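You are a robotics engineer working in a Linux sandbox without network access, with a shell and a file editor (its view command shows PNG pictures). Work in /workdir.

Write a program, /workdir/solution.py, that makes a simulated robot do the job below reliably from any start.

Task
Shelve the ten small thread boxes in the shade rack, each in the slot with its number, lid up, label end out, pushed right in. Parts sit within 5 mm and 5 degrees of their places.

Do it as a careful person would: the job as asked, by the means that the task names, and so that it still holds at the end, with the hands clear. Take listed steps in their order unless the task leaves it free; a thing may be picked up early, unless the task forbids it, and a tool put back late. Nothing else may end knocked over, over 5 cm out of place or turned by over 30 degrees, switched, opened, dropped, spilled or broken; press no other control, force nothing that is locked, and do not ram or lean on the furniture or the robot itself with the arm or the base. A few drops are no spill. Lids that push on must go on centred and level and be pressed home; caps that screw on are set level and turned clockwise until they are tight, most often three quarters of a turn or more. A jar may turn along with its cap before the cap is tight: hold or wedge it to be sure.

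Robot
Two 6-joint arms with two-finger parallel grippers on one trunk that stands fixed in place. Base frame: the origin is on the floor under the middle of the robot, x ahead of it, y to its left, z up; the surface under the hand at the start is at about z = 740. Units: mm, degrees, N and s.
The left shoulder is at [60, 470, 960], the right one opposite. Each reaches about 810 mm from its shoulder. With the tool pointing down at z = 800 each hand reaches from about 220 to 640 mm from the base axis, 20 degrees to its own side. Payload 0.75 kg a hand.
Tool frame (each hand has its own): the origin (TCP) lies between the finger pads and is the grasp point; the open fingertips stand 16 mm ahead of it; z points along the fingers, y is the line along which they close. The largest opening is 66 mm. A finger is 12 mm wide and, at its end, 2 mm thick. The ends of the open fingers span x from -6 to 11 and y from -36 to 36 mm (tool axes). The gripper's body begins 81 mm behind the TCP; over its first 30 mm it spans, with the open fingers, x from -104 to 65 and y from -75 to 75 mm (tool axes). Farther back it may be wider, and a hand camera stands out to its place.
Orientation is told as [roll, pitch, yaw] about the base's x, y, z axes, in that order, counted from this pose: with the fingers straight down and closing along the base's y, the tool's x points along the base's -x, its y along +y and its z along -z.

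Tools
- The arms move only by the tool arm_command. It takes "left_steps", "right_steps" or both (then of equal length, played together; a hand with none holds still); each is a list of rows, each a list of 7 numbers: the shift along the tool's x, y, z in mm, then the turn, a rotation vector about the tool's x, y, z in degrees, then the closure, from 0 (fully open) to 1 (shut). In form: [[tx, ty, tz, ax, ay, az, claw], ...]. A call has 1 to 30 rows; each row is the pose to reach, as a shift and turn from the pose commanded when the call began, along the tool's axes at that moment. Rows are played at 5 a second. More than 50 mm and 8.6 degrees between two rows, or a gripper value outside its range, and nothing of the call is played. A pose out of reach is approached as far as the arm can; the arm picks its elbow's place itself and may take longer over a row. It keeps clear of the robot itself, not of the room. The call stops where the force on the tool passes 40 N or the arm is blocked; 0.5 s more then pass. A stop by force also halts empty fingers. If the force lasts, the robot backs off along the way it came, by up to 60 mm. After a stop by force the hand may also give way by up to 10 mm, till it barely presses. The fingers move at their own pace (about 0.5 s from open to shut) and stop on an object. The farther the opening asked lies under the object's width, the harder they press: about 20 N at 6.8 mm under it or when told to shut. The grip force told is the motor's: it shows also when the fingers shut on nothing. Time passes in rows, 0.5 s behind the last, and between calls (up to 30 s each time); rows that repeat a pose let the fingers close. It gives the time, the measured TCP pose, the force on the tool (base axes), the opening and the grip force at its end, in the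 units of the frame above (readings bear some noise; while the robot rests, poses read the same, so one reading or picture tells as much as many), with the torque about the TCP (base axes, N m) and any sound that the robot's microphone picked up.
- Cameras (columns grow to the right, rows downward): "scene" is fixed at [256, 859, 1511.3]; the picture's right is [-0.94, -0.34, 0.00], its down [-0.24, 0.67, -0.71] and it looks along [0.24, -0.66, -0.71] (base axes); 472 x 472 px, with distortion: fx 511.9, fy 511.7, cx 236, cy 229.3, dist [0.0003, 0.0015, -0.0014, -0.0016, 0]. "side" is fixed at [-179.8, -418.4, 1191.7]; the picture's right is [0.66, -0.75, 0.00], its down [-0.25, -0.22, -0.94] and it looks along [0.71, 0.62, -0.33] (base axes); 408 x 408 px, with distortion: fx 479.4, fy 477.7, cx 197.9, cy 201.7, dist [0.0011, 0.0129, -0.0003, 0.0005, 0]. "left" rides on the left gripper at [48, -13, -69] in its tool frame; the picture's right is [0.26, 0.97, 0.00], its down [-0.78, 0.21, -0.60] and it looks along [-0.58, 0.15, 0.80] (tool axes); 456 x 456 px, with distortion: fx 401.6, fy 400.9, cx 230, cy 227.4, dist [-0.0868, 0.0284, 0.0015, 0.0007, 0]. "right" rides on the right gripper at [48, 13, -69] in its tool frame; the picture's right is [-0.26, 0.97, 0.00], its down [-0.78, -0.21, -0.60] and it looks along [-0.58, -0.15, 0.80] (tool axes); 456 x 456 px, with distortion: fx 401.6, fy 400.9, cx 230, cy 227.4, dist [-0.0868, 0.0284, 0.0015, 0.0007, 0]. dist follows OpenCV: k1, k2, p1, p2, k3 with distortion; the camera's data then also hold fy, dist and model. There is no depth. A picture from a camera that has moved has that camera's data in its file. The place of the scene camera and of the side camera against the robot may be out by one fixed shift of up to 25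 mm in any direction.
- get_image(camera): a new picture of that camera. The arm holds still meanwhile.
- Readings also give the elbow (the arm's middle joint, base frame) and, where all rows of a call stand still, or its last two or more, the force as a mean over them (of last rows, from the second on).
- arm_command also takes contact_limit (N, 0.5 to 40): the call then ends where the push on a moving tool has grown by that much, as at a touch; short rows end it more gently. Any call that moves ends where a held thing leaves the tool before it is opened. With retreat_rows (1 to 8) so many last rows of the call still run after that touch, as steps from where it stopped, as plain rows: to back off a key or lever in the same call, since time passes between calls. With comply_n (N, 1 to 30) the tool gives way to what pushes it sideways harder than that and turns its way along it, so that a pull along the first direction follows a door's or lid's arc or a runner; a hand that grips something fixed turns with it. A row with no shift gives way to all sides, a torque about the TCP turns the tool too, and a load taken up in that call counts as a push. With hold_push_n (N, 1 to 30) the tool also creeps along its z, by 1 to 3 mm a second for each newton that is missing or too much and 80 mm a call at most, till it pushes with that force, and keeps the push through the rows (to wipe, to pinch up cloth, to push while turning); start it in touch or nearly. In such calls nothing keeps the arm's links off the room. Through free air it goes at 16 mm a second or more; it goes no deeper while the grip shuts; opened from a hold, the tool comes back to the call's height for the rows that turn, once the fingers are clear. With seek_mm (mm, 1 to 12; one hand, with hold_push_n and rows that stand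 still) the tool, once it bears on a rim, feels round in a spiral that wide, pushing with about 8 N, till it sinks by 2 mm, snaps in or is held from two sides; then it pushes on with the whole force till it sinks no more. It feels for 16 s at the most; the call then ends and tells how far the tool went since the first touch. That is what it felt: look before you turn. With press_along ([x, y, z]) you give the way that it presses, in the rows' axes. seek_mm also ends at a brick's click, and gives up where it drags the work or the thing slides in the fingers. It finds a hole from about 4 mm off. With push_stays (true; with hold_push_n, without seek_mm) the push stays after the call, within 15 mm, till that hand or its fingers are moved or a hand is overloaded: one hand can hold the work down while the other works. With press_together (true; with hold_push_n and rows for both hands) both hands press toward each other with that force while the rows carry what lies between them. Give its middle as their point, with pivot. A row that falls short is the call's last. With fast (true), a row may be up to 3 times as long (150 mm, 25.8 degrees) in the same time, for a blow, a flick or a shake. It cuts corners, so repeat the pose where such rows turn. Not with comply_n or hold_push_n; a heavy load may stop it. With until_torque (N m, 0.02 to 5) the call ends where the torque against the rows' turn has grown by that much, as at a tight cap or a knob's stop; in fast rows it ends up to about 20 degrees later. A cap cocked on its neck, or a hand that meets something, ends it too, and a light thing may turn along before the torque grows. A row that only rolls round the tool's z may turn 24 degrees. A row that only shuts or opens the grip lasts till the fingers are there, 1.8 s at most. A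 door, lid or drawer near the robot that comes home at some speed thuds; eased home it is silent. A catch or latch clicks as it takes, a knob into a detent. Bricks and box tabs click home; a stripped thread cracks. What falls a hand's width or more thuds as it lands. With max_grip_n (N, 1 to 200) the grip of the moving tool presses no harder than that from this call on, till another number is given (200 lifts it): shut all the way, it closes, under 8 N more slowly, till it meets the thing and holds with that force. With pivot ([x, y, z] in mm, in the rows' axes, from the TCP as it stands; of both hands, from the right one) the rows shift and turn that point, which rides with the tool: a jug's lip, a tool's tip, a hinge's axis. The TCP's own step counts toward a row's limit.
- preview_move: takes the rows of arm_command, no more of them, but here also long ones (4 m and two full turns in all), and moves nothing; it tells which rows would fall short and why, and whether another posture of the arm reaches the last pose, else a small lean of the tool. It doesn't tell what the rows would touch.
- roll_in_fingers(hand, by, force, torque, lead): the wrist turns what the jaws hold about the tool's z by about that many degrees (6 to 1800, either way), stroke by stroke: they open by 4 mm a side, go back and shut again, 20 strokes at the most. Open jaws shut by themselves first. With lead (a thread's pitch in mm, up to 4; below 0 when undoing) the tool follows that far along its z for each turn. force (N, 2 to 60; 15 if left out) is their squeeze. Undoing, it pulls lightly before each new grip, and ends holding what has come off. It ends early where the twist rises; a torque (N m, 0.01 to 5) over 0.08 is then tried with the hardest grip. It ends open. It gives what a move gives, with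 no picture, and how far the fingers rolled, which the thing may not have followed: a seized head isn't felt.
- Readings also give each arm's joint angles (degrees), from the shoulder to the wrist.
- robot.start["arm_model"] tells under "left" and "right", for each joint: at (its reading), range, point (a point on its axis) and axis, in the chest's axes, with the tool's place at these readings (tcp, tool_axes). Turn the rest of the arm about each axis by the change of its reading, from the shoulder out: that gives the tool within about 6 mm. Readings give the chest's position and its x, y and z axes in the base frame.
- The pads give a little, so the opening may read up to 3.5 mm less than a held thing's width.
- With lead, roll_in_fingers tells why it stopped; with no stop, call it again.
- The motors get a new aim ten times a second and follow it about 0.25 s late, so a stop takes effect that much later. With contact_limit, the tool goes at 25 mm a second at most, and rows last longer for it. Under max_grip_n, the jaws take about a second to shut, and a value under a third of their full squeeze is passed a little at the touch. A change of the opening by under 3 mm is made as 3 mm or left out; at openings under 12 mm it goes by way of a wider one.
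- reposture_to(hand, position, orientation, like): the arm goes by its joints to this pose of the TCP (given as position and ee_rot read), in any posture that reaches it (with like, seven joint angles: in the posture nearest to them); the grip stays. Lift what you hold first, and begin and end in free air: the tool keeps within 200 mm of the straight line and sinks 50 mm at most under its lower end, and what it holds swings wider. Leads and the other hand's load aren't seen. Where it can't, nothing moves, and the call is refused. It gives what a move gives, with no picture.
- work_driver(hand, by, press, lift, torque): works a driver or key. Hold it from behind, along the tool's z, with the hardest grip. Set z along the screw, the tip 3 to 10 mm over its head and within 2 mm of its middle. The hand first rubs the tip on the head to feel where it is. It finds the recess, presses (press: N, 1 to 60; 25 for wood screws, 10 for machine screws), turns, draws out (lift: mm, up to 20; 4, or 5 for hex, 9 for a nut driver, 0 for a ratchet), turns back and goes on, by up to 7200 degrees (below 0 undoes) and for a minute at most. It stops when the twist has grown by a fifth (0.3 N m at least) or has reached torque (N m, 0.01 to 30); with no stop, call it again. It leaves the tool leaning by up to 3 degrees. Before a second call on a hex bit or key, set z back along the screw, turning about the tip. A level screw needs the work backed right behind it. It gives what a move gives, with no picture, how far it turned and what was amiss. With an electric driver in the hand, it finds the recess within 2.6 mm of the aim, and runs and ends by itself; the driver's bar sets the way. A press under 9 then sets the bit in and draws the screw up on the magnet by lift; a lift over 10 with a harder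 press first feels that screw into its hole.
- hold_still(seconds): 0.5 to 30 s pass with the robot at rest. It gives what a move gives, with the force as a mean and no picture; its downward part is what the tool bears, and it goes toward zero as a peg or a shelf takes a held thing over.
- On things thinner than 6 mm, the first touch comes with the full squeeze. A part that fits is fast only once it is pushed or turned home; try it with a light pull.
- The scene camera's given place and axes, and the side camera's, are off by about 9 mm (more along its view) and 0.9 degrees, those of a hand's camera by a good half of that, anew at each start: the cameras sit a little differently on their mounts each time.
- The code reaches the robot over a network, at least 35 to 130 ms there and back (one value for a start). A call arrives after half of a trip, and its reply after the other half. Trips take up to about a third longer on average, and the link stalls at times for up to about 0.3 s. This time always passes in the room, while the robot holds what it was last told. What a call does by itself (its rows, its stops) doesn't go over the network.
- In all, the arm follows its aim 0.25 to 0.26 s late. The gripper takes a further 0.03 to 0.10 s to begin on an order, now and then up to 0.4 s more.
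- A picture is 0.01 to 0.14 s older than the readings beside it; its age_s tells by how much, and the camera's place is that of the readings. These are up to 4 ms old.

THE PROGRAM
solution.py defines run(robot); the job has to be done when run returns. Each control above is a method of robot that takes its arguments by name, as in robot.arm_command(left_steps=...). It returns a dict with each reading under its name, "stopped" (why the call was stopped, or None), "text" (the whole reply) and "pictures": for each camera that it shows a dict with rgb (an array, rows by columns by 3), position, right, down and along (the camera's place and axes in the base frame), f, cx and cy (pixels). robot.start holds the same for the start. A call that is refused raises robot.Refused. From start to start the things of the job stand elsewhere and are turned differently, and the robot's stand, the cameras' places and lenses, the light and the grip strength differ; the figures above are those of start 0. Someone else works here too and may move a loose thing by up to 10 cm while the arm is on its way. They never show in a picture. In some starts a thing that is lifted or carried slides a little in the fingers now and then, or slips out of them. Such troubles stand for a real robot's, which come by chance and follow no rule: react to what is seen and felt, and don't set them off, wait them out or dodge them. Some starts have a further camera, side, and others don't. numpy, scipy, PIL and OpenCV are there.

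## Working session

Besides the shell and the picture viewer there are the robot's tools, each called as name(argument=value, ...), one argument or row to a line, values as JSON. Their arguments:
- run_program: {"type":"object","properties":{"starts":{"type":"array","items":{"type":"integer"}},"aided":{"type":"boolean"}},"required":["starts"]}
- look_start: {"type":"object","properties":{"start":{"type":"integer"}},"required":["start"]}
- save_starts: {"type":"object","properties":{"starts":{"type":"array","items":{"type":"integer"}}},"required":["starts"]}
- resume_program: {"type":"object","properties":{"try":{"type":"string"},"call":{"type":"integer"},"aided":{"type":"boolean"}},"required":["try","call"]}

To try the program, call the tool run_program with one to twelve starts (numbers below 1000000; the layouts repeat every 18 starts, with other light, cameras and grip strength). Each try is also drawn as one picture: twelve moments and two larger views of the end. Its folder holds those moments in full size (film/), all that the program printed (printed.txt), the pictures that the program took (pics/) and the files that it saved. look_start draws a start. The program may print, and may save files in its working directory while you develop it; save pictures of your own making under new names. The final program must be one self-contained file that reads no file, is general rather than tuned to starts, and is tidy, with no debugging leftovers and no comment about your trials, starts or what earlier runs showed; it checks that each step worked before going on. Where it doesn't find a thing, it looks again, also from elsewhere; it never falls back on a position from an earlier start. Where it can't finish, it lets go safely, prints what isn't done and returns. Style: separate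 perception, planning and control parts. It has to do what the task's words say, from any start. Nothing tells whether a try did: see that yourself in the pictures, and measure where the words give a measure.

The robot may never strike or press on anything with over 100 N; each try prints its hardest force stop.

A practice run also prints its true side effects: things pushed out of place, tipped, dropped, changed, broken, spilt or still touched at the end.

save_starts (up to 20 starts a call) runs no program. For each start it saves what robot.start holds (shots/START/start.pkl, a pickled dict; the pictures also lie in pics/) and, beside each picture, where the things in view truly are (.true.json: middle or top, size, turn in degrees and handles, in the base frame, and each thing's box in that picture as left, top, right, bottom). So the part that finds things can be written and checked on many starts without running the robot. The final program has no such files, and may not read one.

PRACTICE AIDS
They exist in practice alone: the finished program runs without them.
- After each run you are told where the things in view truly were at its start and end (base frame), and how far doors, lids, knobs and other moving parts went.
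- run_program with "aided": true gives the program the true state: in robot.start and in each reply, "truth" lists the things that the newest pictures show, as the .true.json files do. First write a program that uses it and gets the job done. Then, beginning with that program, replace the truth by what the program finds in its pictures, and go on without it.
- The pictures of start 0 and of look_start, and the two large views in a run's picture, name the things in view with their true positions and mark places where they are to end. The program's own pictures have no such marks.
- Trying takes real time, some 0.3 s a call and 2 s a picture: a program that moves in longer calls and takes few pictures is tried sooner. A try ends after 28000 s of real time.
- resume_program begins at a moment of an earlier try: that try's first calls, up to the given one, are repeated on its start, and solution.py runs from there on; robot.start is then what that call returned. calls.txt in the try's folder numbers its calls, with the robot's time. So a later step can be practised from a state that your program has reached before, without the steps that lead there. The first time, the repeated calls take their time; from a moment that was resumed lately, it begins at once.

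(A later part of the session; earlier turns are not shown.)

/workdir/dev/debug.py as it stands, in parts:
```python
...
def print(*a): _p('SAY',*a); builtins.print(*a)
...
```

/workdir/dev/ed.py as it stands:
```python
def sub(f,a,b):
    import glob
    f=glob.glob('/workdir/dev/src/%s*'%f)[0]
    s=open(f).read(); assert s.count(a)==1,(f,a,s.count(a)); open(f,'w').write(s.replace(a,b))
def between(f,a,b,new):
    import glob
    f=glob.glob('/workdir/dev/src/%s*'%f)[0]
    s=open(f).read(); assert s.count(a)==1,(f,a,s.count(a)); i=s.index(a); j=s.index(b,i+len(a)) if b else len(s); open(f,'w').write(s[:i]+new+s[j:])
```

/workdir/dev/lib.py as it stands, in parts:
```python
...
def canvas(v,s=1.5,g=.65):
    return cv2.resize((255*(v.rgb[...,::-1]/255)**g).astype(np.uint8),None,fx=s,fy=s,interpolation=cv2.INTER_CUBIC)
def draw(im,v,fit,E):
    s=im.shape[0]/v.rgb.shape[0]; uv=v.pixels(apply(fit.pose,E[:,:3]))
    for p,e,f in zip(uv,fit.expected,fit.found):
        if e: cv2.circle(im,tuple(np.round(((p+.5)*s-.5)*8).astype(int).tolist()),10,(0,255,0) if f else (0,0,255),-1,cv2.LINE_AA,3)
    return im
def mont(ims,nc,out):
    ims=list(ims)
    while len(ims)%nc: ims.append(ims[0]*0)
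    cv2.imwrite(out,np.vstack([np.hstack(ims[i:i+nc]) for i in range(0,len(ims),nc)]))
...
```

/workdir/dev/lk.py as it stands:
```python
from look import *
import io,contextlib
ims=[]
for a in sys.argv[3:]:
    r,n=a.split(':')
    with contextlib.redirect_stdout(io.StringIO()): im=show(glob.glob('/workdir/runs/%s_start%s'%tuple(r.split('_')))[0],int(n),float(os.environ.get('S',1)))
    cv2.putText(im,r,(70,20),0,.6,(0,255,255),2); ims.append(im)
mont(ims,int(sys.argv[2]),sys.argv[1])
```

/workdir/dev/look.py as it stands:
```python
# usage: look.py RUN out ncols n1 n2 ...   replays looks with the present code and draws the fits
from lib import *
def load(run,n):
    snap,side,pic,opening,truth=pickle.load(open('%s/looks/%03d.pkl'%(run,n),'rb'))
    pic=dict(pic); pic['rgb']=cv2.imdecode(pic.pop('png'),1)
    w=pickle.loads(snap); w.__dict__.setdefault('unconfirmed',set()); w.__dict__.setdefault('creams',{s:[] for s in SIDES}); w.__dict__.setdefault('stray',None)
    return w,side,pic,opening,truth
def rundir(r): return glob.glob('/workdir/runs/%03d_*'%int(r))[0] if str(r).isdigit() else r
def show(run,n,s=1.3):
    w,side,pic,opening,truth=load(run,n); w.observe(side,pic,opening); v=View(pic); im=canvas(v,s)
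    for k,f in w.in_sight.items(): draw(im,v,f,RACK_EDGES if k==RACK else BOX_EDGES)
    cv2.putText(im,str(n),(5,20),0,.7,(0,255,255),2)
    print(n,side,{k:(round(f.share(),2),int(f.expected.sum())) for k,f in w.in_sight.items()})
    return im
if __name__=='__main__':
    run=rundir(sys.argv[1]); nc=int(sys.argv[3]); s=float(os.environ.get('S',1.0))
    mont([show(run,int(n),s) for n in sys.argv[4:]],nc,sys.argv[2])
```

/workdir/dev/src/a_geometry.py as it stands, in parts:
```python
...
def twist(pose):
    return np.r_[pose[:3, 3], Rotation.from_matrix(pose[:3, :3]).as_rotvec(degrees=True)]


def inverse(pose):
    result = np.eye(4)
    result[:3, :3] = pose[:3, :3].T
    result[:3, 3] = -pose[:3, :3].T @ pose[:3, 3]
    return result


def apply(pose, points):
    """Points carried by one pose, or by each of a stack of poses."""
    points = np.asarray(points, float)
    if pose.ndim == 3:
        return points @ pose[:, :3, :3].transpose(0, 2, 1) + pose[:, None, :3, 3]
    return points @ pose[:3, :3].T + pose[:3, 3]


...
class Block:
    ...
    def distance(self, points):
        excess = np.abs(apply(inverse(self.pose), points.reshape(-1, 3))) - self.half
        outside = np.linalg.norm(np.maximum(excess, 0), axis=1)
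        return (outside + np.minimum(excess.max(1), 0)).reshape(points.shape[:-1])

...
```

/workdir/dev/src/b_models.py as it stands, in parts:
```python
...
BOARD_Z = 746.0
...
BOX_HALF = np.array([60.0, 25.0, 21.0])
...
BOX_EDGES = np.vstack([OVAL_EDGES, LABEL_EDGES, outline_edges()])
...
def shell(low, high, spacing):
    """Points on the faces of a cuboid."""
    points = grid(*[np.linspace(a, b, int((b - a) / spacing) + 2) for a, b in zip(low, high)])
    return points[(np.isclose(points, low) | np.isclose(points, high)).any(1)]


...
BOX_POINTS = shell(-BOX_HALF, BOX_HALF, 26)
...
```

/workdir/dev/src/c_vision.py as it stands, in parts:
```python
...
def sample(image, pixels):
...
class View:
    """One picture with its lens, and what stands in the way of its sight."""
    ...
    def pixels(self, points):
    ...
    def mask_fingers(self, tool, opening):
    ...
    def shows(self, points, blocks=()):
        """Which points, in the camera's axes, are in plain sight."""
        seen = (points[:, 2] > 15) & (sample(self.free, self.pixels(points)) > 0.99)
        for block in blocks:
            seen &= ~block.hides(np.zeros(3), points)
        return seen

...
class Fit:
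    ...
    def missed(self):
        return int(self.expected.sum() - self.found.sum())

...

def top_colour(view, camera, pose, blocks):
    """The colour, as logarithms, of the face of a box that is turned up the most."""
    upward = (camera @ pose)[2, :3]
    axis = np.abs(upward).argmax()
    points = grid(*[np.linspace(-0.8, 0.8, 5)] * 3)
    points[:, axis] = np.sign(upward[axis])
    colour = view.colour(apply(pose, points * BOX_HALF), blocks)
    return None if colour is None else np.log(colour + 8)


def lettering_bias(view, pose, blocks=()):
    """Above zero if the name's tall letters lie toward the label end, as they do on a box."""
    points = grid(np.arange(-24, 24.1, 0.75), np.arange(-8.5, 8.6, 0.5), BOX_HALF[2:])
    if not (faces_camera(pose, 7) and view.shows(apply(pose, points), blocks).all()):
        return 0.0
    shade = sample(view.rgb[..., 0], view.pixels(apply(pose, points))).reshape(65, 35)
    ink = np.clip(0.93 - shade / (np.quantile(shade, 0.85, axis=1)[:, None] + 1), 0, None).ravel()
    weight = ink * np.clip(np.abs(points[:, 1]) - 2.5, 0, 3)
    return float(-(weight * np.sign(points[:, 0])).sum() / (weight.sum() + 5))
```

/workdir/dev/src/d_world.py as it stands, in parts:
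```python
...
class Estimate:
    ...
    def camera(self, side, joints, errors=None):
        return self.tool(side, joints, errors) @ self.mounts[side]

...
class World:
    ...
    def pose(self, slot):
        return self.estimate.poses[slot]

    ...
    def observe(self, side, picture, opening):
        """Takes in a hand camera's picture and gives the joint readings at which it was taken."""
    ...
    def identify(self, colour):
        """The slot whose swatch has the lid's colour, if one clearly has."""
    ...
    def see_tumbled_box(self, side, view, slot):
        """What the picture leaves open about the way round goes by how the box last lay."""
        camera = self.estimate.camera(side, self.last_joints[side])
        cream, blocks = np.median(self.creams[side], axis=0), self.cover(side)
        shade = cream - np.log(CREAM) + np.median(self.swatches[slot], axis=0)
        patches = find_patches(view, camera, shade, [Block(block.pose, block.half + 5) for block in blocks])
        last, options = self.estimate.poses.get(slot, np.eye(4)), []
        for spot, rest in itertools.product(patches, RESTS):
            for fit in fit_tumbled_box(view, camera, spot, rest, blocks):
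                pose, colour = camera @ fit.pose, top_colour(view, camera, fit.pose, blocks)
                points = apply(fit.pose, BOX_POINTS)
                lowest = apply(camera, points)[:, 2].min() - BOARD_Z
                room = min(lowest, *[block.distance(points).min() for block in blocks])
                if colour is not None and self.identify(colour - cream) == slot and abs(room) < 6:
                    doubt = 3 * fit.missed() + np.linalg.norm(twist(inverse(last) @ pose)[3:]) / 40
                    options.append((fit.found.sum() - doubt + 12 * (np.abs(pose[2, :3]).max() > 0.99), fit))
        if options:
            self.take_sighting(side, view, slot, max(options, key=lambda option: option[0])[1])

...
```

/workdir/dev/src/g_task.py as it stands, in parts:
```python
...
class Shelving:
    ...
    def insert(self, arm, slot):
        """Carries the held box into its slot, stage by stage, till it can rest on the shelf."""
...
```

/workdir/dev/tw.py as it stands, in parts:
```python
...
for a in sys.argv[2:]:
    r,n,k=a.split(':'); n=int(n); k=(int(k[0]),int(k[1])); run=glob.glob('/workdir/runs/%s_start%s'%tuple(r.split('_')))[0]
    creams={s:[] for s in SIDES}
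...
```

View /workdir/runs/011_start0/film.png

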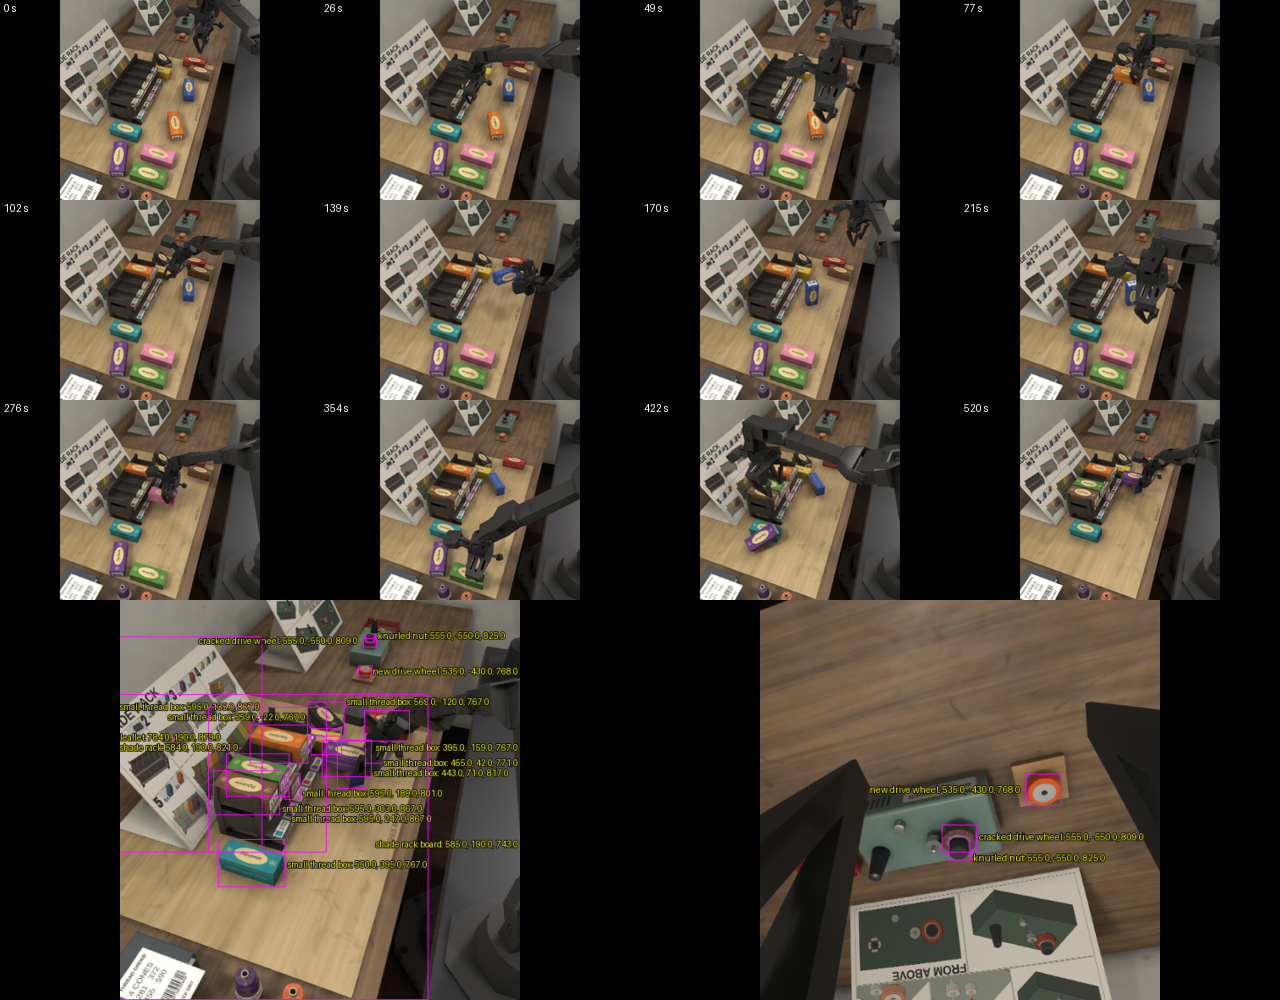

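```bash
cd /workdir/dev; grep -E "look (2[2-9]|3[0-9]|8[0-9]) |nose" ../runs/011_start0/log.txt | sed -n '1,200p' | grep -E "look" | cut -c1-220 | tail -26; python lk.py /workdir/v/a.png 4 011_0:23 011_0:24 011_0:25 011_0:26 011_0:27 011_0:28 011_0:29 011_0:80 011_0:81 011_0:82 011_0:83 011_0:84
```

```text
[61 111] look 22 l 02:0.94/79 14:1.00/150 dtool [ 0.   0.1 -0.1]   
[66 118] look 23 l 14:0.98/156 11:0.93/41 dtool [-0.  -0.1  0.1] held [-35.8   0.    2.4   0.  -12.    0.1] True  
[75 159] look 24 l rack:0.96/458 10:1.00/58 12:0.95/155 13:0.96/141 dtool [-0.8  0.4  0.1]   
[77 161] look 25 l rack:0.95/529 00:0.99/102 10:0.97/64 13:0.90/141 dtool [ 0.3  0.  -0. ]   
[79 166] look 26 l rack:0.95/432 01:0.94/109 12:0.93/188 13:0.96/133 dtool [ 0.  -0.6 -0.2]   
[81 170] look 27 l rack:1.00/147 01:0.98/192 10:0.95/154 12:0.99/169 13:0.87/123 dtool [-0.6  0.6  0.2]   
[83 172] look 28 l rack:0.98/496 12:0.97/63 13:0.92/192 dtool [ 0.1 -0.   0.2]   
[85 176] look 29 l rack:1.00/220 01:1.00/169 12:0.96/192 13:0.99/145 dtool [ 0.  -0.2 -0.3]   
[87 179] look 30 l rack:1.00/379 00:0.99/152 dtool [-0.1 -0.1  0.1]   
[90 186] look 31 r rack:0.98/171 01:0.94/192 03:1.00/113 10:0.97/102 12:0.91/192 dtool [-0.3 -0.5  0.6]   
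[92 188] look 32 r rack:1.00/30 01:0.98/192 03:1.00/65 12:0.98/169 dtool [ 0.1  0.3 -0.2]   
[95 197] look 33 l rack:0.85/52 00:1.00/102 04:1.00/134 11:1.00/58 dtool [ 0.2 -0.2  0.4]   
[97 200] look 34 l 02:1.00/102 04:1.00/134 11:0.94/134 dtool [-0.2 -0.  -0.2]   
[100 206] look 35 r 01:0.92/88 03:1.00/96 dtool [ 0.2 -0.4  0. ]   
[102 209] look 36 r rack:1.00/110 01:0.97/192 03:0.97/133 10:0.99/110 12:1.00/169 dtool [-0.1  0.1  0.6]   
[105 219] look 37 l rack:0.96/448 00:0.98/126 04:0.97/62 12:1.00/46 13:1.00/95 dtool [-0.4  0.1 -0.2]   
[107 225] look 38 l rack:0.99/337 00:1.00/129 02:1.00/91 04:1.00/102 11:0.99/92 dtool [ 0.3 -0.1  0.2]   
[109 227] look 39 l 02:1.00/80 04:1.00/114 11:1.00/92 dtool [-0.   0.1  0.1]   
[231 456] look 80 l 04:0.99/111 dtool [0.1 0.3 0.3]   
[235 462] look 81 l 04:0.96/154 dtool [-0.  -0.1 -0. ] held [-28.2  -0.    1.4   0.5 -23.2   1.1] True  
[237 469] look 82 l 04:0.95/154 rack:0.99/67 13:0.78/73 dtool [-0.1 -0.   0.3] held [-28.2  -0.    1.4   0.5 -23.3   1.1] True  
[240 474] look 83 l 04:0.97/151 rack:0.99/69 13:0.78/74 dtool [-0.1  0.1 -0. ] held [-28.1   0.1   0.8  -0.3 -24.3   0.7] True  
[243 478] look 84 l 04:0.96/150 rack:0.99/69 13:0.79/75 dtool [-0.1  0.2 -0.1] held [-28.    0.3  -0.2  -1.2 -25.5   0.5] True  
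[246 483] look 85 l 04:0.97/147 rack:0.95/40 13:0.80/81 dtool [ 0.1 -0.   0.1] held [-27.9   0.4  -1.1  -1.6 -27.    0.4] True  
```

View /workdir/v/a.png

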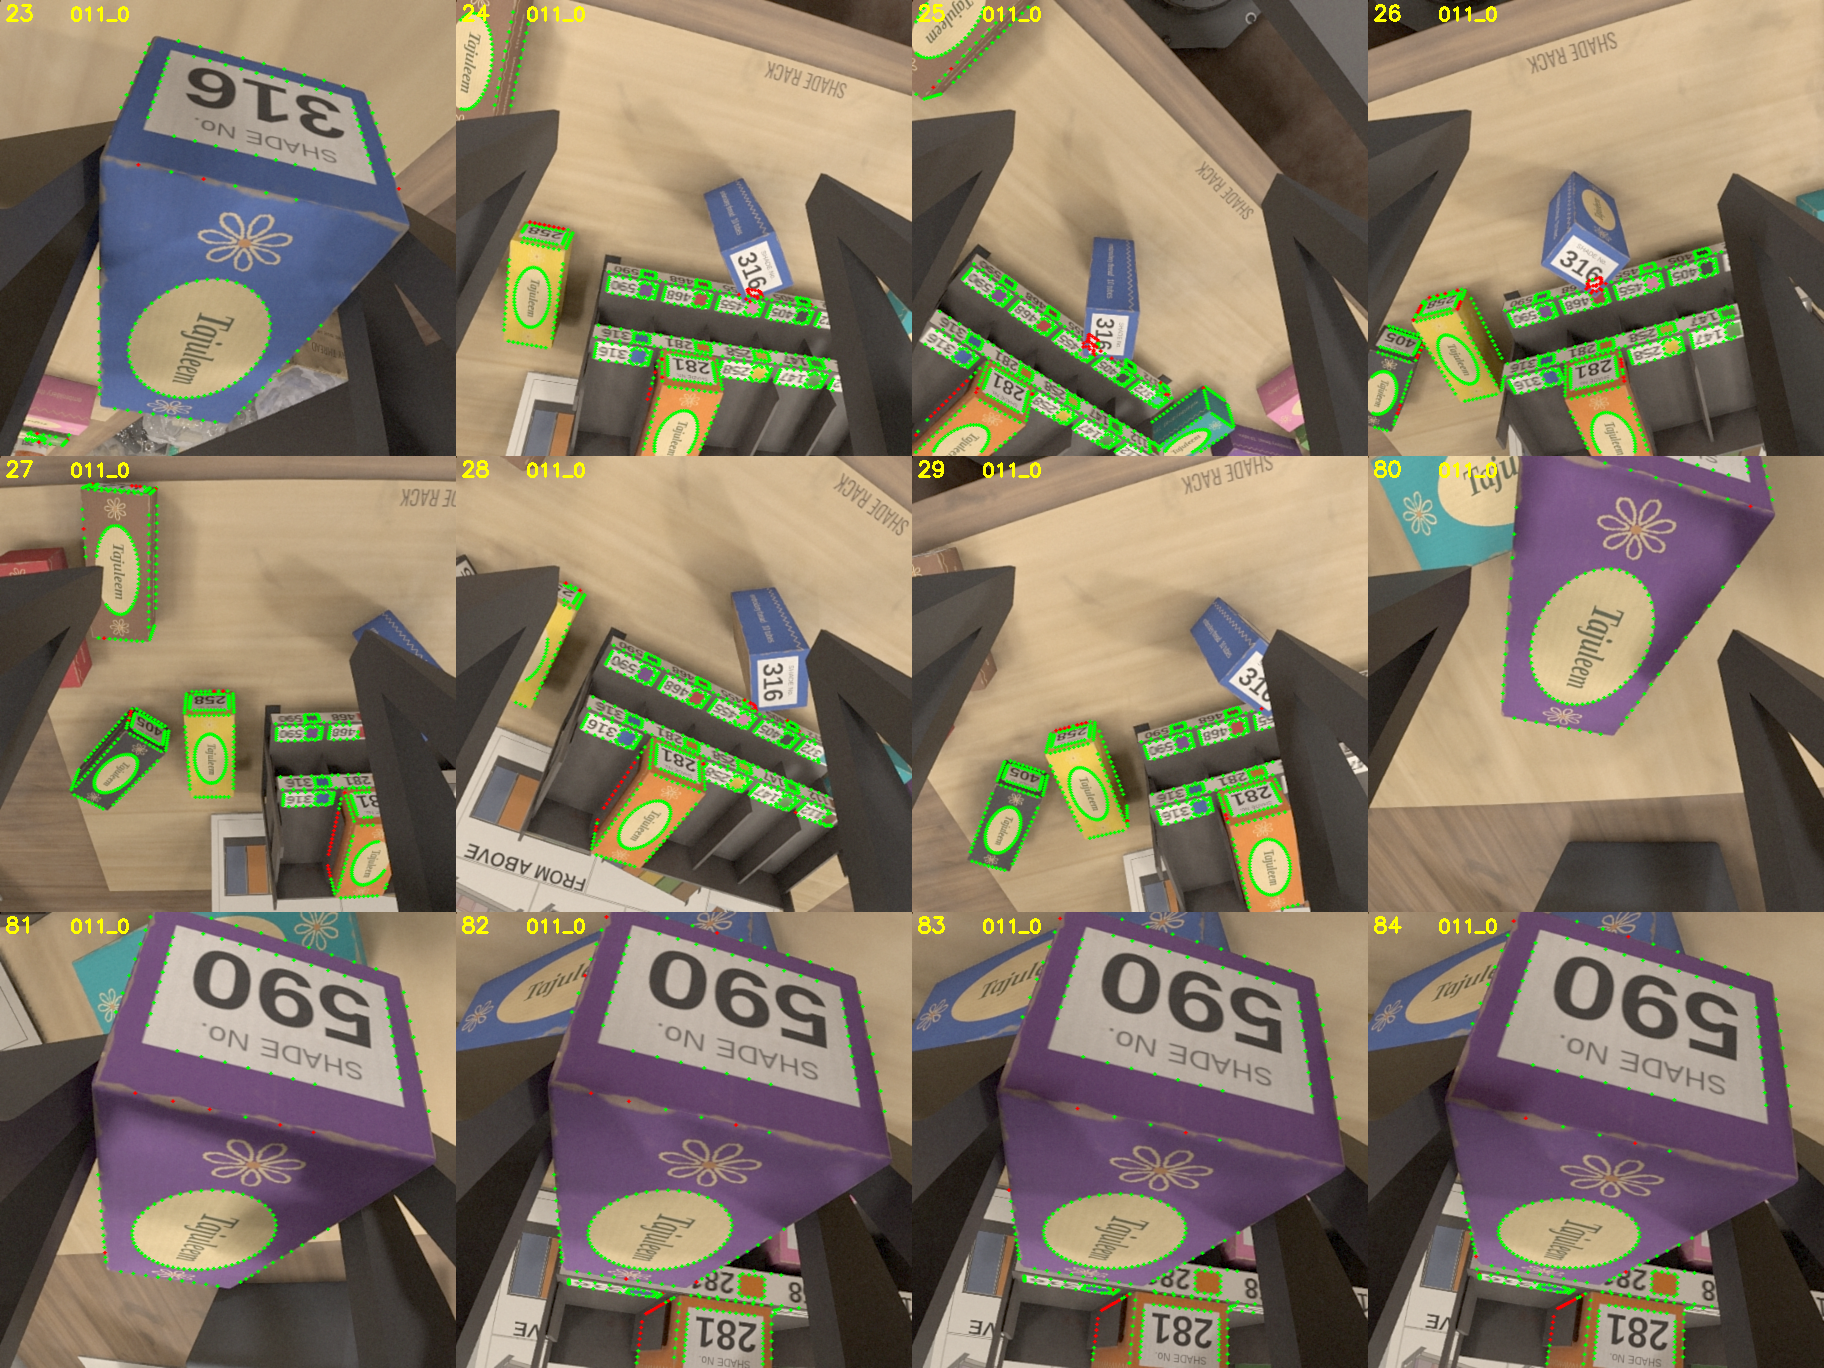

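```bash
cd /workdir/dev; grep -E "\] (DO|HARNESS|PUT|SAY)|look (5[0-9]|6[0-3]|9[0-4]|10[0-7]) " ../runs/011_start1/log.txt | sed -n '6,60p' | sed -E 's/dtool \[[^]]*\]//; s/ +/ /g' | cut -c1-200; S=.8 python lk.py /workdir/v/a.png 4 011_1:51 011_1:54 011_1:55 011_1:56 011_1:57 011_1:58 011_1:91 011_1:92 011_1:93 011_1:100 011_1:101 011_1:102
```

```text
[95 217] DO ('left', (1, 0), '1', array([-34., 3., 12., 0., 0.]), 0, array([385.9, 22.6, 766.9, -0. , 0. , -0.1]), None)
[121 268] DO ('left', (1, 2), '2', array([-34., 3., 18., 0., 0.]), 0, array([546. , 83.5, 767.1, -0.1, 0.3, -0.9]), None)
[148 316] DO ('left', (0, 2), '2', array([-26., 3., 6., 0., 0.]), 0, array([388.4, 555.8, 767. , 0.1, 0.1, -0.2]), None)
[156 330] look 50 l 02:0.94/150 00:1.00/47 held [-26.2 0. 2. 0.4 -5.8 -0.2] True 
[158 339] HARNESS lean (0, 2) [-160.5 308.5 96.9 -0.1 -0. -96.7]
[159 340] SAY Trying again: the box slipped out.
[161 346] look 51 l 00:0.98/169 04:0.99/134 13:0.99/70 MISSING {(1, 1)}
[163 348] look 52 l 04:0.99/134 11:0.60/192 13:0.98/60 
[165 353] look 53 l 00:0.95/192 04:0.99/131 11:0.79/169 
[167 360] look 54 l rack:0.99/107 00:1.00/169 04:0.84/192 10:0.97/161 13:1.00/85 
[169 365] look 55 l rack:0.89/36 00:0.96/116 04:0.99/134 02:0.83/78 MOVED 02[-33.6 26.7 -75.5 127.2 127.2 -0.1] MISSING {(1, 1)}
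[171 371] look 56 l 00:0.96/153 02:0.80/46 04:1.00/134 
[173 374] look 57 l 04:0.99/126 11:0.72/166 
[173 374] DO ('left', (0, 2), '32', array([ 0., 16., 6., 0., 0.]), 2, array([452.7, 627.4, 767.2, 179.5, -10.9, 0.5]), array([395.8, 198.8, 36.5]))
[175 382] look 58 l 04:0.96/124 MISSING {(1, 1)}
[175 382] SAY Trying again: things are not where they were.
[177 385] look 59 l 00:0.97/149 02:0.83/46 04:1.00/134 
[179 387] look 60 l 00:0.97/151 02:0.85/46 04:0.99/134 
[181 390] look 61 l 04:1.00/128 11:0.70/148 
[181 390] DO ('left', (0, 2), '34', array([ 0., 16., 0., 0., 180.]), 2, array([452.7, 627.5, 767.3, 179.5, -11. , 0.9]), array([395.4, 108.9, -12.4]))
[183 400] look 62 l MISSING {(1, 1)}
[183 400] SAY Trying again: things are not where they were.
[186 409] look 63 l 00:0.96/151 02:0.83/46 04:0.99/134 
[198 428] DO ('left', (0, 2), '35', array([-14., 16., 0., 0., 0.]), 2, array([452.6, 627.4, 767.3, 179.4, -10.6, 1.2]), array([395.7, 198.8, -36.7]))
[200 435] SAY Trying again: things are not where they were.
[214 457] DO ('left', (0, 2), '36', array([-26., 16., 6., 0., 180.]), 2, array([452.6, 627.4, 767.3, 179.4, -10.6, 1.4]), array([395.7, 198.8, -36.7]))
[252 556] look 90 r rack:0.98/214 01:0.97/169 03:1.00/129 14:0.96/137 
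[255 567] look 91 l rack:1.00/67 01:0.97/192 03:1.00/59 
[257 572] look 92 l rack:0.79/47 00:0.95/169 04:0.99/134 02:1.00/78 MOVED 02[-333. -93.5 212.9 114. 33.2 -20. ] MISSING {(1, 1)}
[259 575] look 93 l 00:0.97/154 02:0.98/102 04:0.99/134 
[261 578] look 94 l 02:0.99/134 04:1.00/127 
[273 600] look 100 l rack:0.99/194 00:0.94/192 02:0.94/132 04:0.97/176 10:1.00/157 13:1.00/134 
[275 603] look 101 l rack:0.99/228 01:0.95/192 13:1.00/87 14:1.00/157 11:1.00/65 MOVED 11[ -22.5 -445.7 3.1 -49.7 -93. 93.1] 
[275 603] DO ('left', (1, 1), '22', array([-14., 16., 6., 0., 180.]), 1, array([378. , 187.4, 770.5, -54.4, -88.5, 88.4]), array([ 395.4, 108.9, -155.9]))
[277 612] look 102 l 01:0.94/174 03:0.99/71 11:0.91/56 
[279 613] look 103 l 01:0.94/157 03:0.98/65 11:0.92/36 
[283 620] look 104 l 11:0.97/30 01:0.98/61 held [ 12. -13.4 -0. -8.5 124.2 -124.2] True 
[286 631] look 105 l 11:0.90/30 rack:0.96/48 held [ 12.1 -13.8 0.2 -7.8 124.4 -124. ] True 
[291 639] look 106 l rack:0.98/120 01:0.95/168 14:1.00/66 11:0.94/110 MOVED 11[ -1.1 -11.8 -24. -0.2 -43.1 172.8] 
[291 639] DO ('left', (1, 1), '0', array([-34., 3., 12., 0., 0.]), 0, array([388.1, 129.3, 767.2, -0. , 0.1, 17.5]), None)
[294 650] look 107 l rack:0.98/252 11:1.00/123 
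[318 691] DO ('left', (0, 4), '2', array([-26., 3., 12., 0., 0.]), 0, array([559.7, 610.8, 767.2, -0. , -0. , 83.6]), None)
[349 747] DO ('left', (1, 3), '7', array([-34., 3., 24., 0., 0.]), 0, array([383.1, 395.1, 766.9, -0. , -0.1, -58.9]), None)
[360 780] HARNESS entry (1, 3) [-126.1 -55.4 138. 0.2 0.1 -0. ]
[361 783] SAY Trying again: the box slipped out.
[363 786] DO ('left', (1, 3), '8', array([-42., 3., 0., 0., 0.]), 0, array([450.2, 234.3, 783.2, 2.1, -17.8, 0.4]), None)
[388 831] DO ('left', (0, 0), '7', array([-34., 3., 18., 0., 0.]), 0, array([563.4, 502.7, 767. , 0.2, 0.1, -3.5]), None)
[416 882] DO ('left', (0, 2), '10', array([-26., 3., 0., 0., 0.]), 0, array([431.2, 603.2, 767. , -0. , -0.1, -92.7]), None)
[446 944] DO ('right', (0, 3), '20', array([-14., 3., 6., 0., 180.]), 0, array([ 391.2, -59.9, 767. , -0.1, -0.2, -179. ]), array([ 395.4, -11.5, -100.2]))
[463 983] DO ('left', (0, 3), '1', array([-26., 3., 12., 0., 0.]), 0, array([ 394.3, -10.7, 767.2, -0.7, -0.1, -100.2]), None)
[493 1043] DO ('left', (0, 1), '24', array([-34., 9., 30., 0., 0.]), 0, array([546.9, -2. , 766.8, 0. , -0. , 0.5]), None)
```

View /workdir/v/a.png

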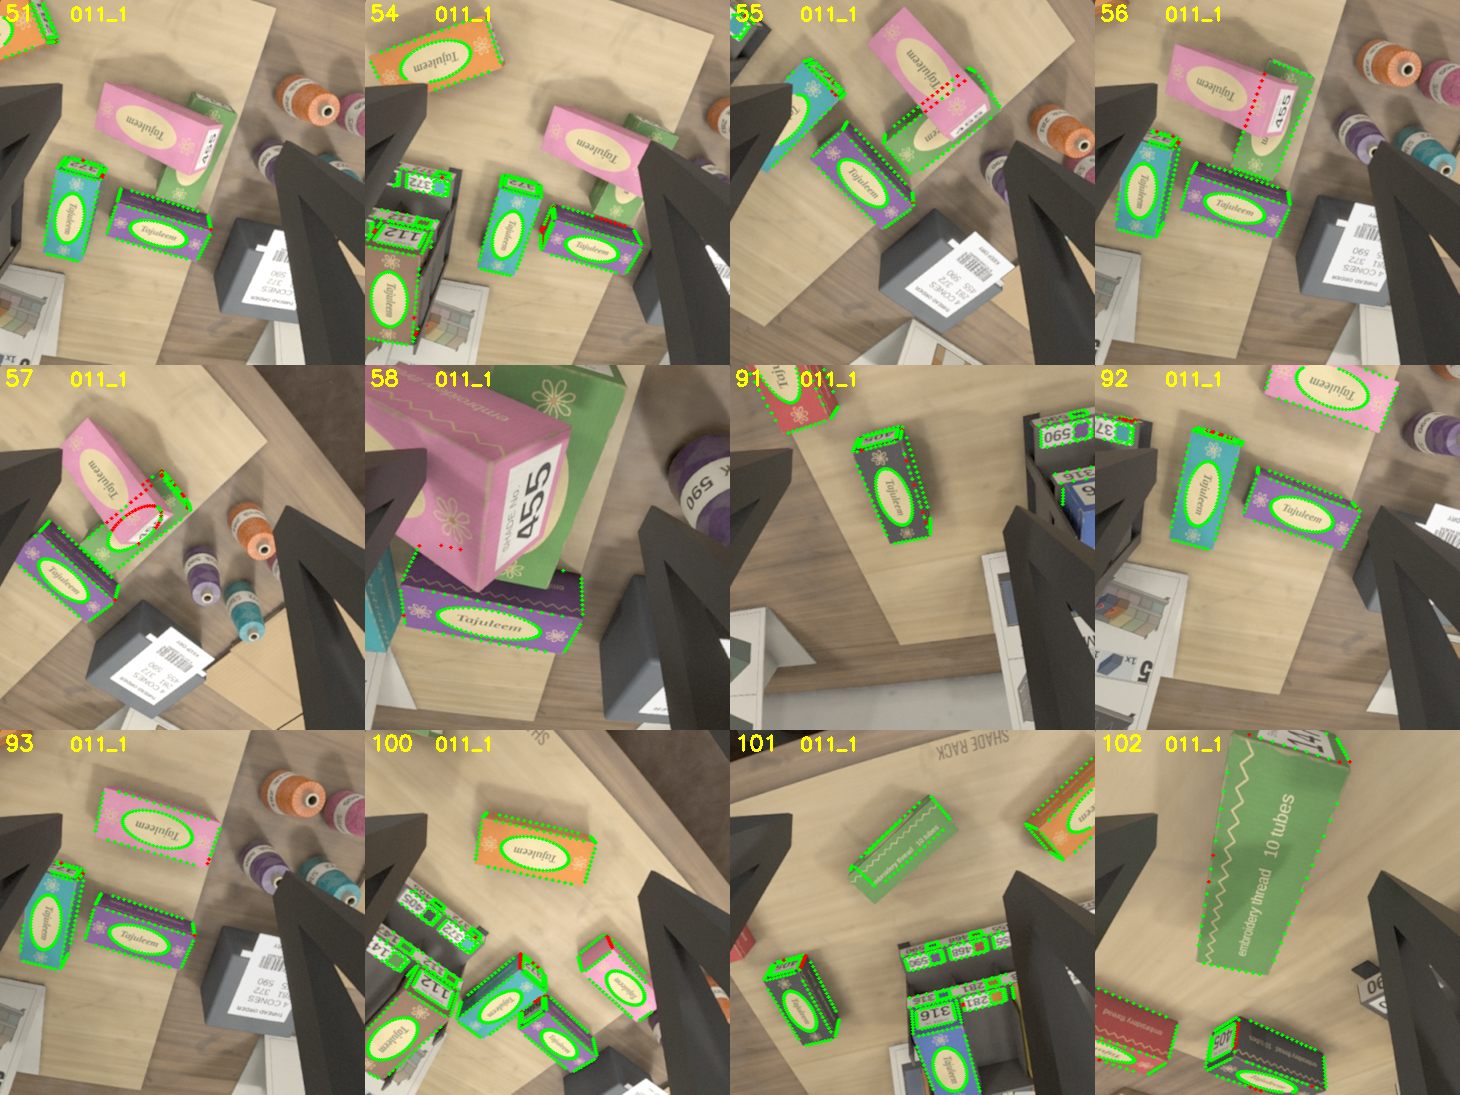

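```bash
cd /workdir/dev; cat > tv.py <<'EOF'
# tv.py RUNGLOB [out]: for each search look of a harness run, what the tumbled finder gives, against the truth
from look import *
from multiprocessing import Pool
import copy,time
ORDER=[(1,0),(1,1),(1,2),(1,3),(1,4),(0,0),(0,1),(0,2),(0,3),(0,4)]
def one(a):
    run,n,k=a; w,side,pic,opening,truth=load(run,n)
    w.stray=None; w.observe(side,pic,opening); w.missing.add(k)
    cam=w.estimate.camera(side,w.last_joints[side]); v=View(pic); v.mask_fingers(inverse(w.estimate.mounts[side]),opening); im=canvas(v,.8)
    got=[]; w.take_sighting=lambda s,v,sl,fit: got.append(fit); t=time.process_time(); w.see_tumbled_box(side,v,k); t=time.process_time()-t
    tag='%s:%d:%d%d'%(run.split('/')[-1].replace('start',''),n,*k); s=tag+' %.1fs'%t
    if got:
        f=got[0]; draw(im,v,f,BOX_EDGES); P=cam@f.pose; s+=' %d/%d at %s up %s'%(f.found.sum(),f.expected.sum(),P[:3,3].round(),P[2,:3].round(2))
    cv2.putText(im,tag,(5,20),0,.6,(0,255,255),2); return s,im
if __name__=='__main__':
    jobs=[]
    for a in sys.argv[3:]:
        r,ns,k=a.split(':'); run=glob.glob('/workdir/runs/%s_start%s'%tuple(r.split('_')))[0]
        jobs+=[(run,int(n),(int(k[0]),int(k[1]))) for n in ns.split(',')]
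    with Pool(2) as p: o=p.map(one,jobs,1)
    for s,_ in o: print(s)
    mont([i for _,i in o],int(sys.argv[2]),sys.argv[1])
EOF
cat > /tmp/e1.py <<'EOF'
import sys; sys.path.insert(0,'/workdir/dev')
from ed import *
between('c','def top_colour(','def lettering_bias(','''def rim_colours(view, camera, pose, blocks):
    """Colours, as logarithms, from round the rim of the face of a box that is turned up the most."""
    upward = (camera @ pose)[2, :3]
    axis = np.abs(upward).argmax()
    points = shell(-BOX_HALF + 4, BOX_HALF - 4, 10)
    points = points[np.isclose(points[:, axis], 0, atol=5) & (points[:, axis] >= 0)]
    points[:, axis] = np.sign(upward[axis]) * BOX_HALF[axis]
    points = apply(pose, points)
    return np.log(sample(view.rgb, view.pixels(points[view.shows(points, blocks)])) + 8)


''')
sub('c','''    points = shell(-BOX_HALF + 4, BOX_HALF - 4, 10)
    points = points[np.isclose(points[:, axis], 0, atol=5) & (points[:, axis] >= 0)]
    points[:, axis] = np.sign(upward[axis]) * BOX_HALF[axis]
    points = apply(pose, points)
''','''    reach = np.delete(BOX_HALF, axis) - 3.5
    points = apply(pose, np.insert(shell(-reach, reach, 8), axis, np.sign(upward[axis]) * BOX_HALF[axis], axis=1))
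''')
between('d','                pose, colour = camera @ fit.pose, top_colour','        if options:','''                pose, colours = camera @ fit.pose, rim_colours(view, camera, fit.pose, blocks)
                points = apply(fit.pose, BOX_POINTS)
                lowest = apply(camera, points)[:, 2].min() - BOARD_Z
                room = min(lowest, *[block.distance(points).min() for block in blocks])
                matching = sum(self.identify(colour - cream) == slot for colour in colours)
                if abs(room) < 6 and matching > max(0.7 * len(colours), 10):
                    doubt = 3 * fit.missed() + np.linalg.norm(twist(inverse(last) @ pose)[3:]) / 40
                    options.append((fit.found.sum() - doubt + 12 * (np.abs(pose[2, :3]).max() > 0.99), fit))
''')
EOF
python /tmp/e1.py; grep -n "SEARCH" -A3 ../runs/011_start2/log.txt | grep look | cut -c1-60 | head -20;  grep -n "SEARCH" -A3 ../runs/011_start3/log.txt | grep look | cut -c1-60 | head
export OMP_NUM_THREADS=1 OPENBLAS_NUM_THREADS=1
python tv.py /workdir/v/a.png 5 011_0:24,25,26,28,29:14 011_1:51,52,53,54,55,56,57:02 011_1:24,25,26:13 011_0:73,74,75,76:04 011_3:52:14
```

```text
71-[71 140] look 24 l rack:0.99/373 00:0.99/152 02:0.97/86 0
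74-[73 143] look 25 l rack:1.00/159 00:0.99/152 02:1.00/135 
77-[75 148] look 26 l rack:0.99/414 00:1.00/129 02:1.00/102 
91-[87 175] look 30 l rack:1.00/441 00:0.99/152 02:0.99/86 0
94-[89 178] look 31 l rack:1.00/239 00:0.99/152 02:0.98/119 
97-[91 182] look 32 l rack:0.99/470 00:1.00/129 02:1.00/102 
104-[97 205] look 34 l rack:1.00/388 00:0.99/152 02:0.99/84 
107-[99 208] look 35 l rack:1.00/169 00:0.99/152 02:0.98/133
110-[101 213] look 36 l rack:0.99/434 00:1.00/129 02:1.00/10
113-[103 217] look 37 l rack:0.99/565 00:0.99/94 02:0.96/56 
171-[164 355] look 54 l rack:0.97/78 00:1.00/102 dtool [-0.1
174-[166 357] look 55 l rack:0.97/122 00:1.00/129 02:0.99/99
177-[168 362] look 56 l 00:1.00/90 04:0.96/46 dtool [ 0.1 -0
184-[172 375] look 58 l 00:0.99/123 dtool [-0.   0.1 -0. ]  
187-[174 378] look 59 l 02:1.00/54 11:0.96/134 dtool [ 0.1 -
190-[176 382] look 60 l 04:1.00/123 dtool [ 0.1  0.1 -0.1]  
281-[266 569] look 87 l rack:0.91/436 00:0.96/78 02:0.97/76 
68-[72 153] look 23 l rack:0.99/454 01:0.96/89 12:0.94/169 1
71-[74 156] look 24 l rack:0.99/478 10:0.94/121 12:0.94/66 1
74-[76 160] look 25 l rack:1.00/398 01:0.97/119 12:0.92/192 
164-[161 338] look 51 r rack:1.00/69 01:1.00/134 12:0.99/192
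167-[163 340] look 52 r 01:1.00/134 12:0.99/107 14:0.83/133 
170-[165 342] look 53 r rack:0.99/128 01:1.00/134 03:0.96/10
331-[323 670] look 101 l rack:0.91/457 02:1.00/76 03:1.00/76
011_0:24:14 0.9s 113/113 at [426. 161. 807.] up [-1.  0.  0.]
011_0:25:14 0.0s
011_0:26:14 0.9s
011_0:28:14 0.0s
011_0:29:14 0.0s
011_1:51:02 3.3s
011_1:52:02 3.4s
011_1:53:02 3.1s
011_1:54:02 3.4s
011_1:55:02 3.3s
011_1:56:02 2.5s
011_1:57:02 3.3s
011_1:24:13 3.5s 46/46 at [388. 417. 770.] up [ 0. -1.  0.]
011_1:25:13 3.6s 131/134 at [388. 417. 770.] up [ 0.   -1.   -0.01]
011_1:26:13 3.5s 73/73 at [388. 417. 770.] up [-0.   -1.   -0.01]
011_0:73:04 3.3s
011_0:74:04 3.3s
011_0:75:04 3.4s
011_0:76:04 3.4s 142/143 at [533. 446. 797.] up [-0.42 -0.35  0.84]
011_3:52:14 3.5s 138/138 at [400. -63. 795.] up [0.51 0.   0.86]
```

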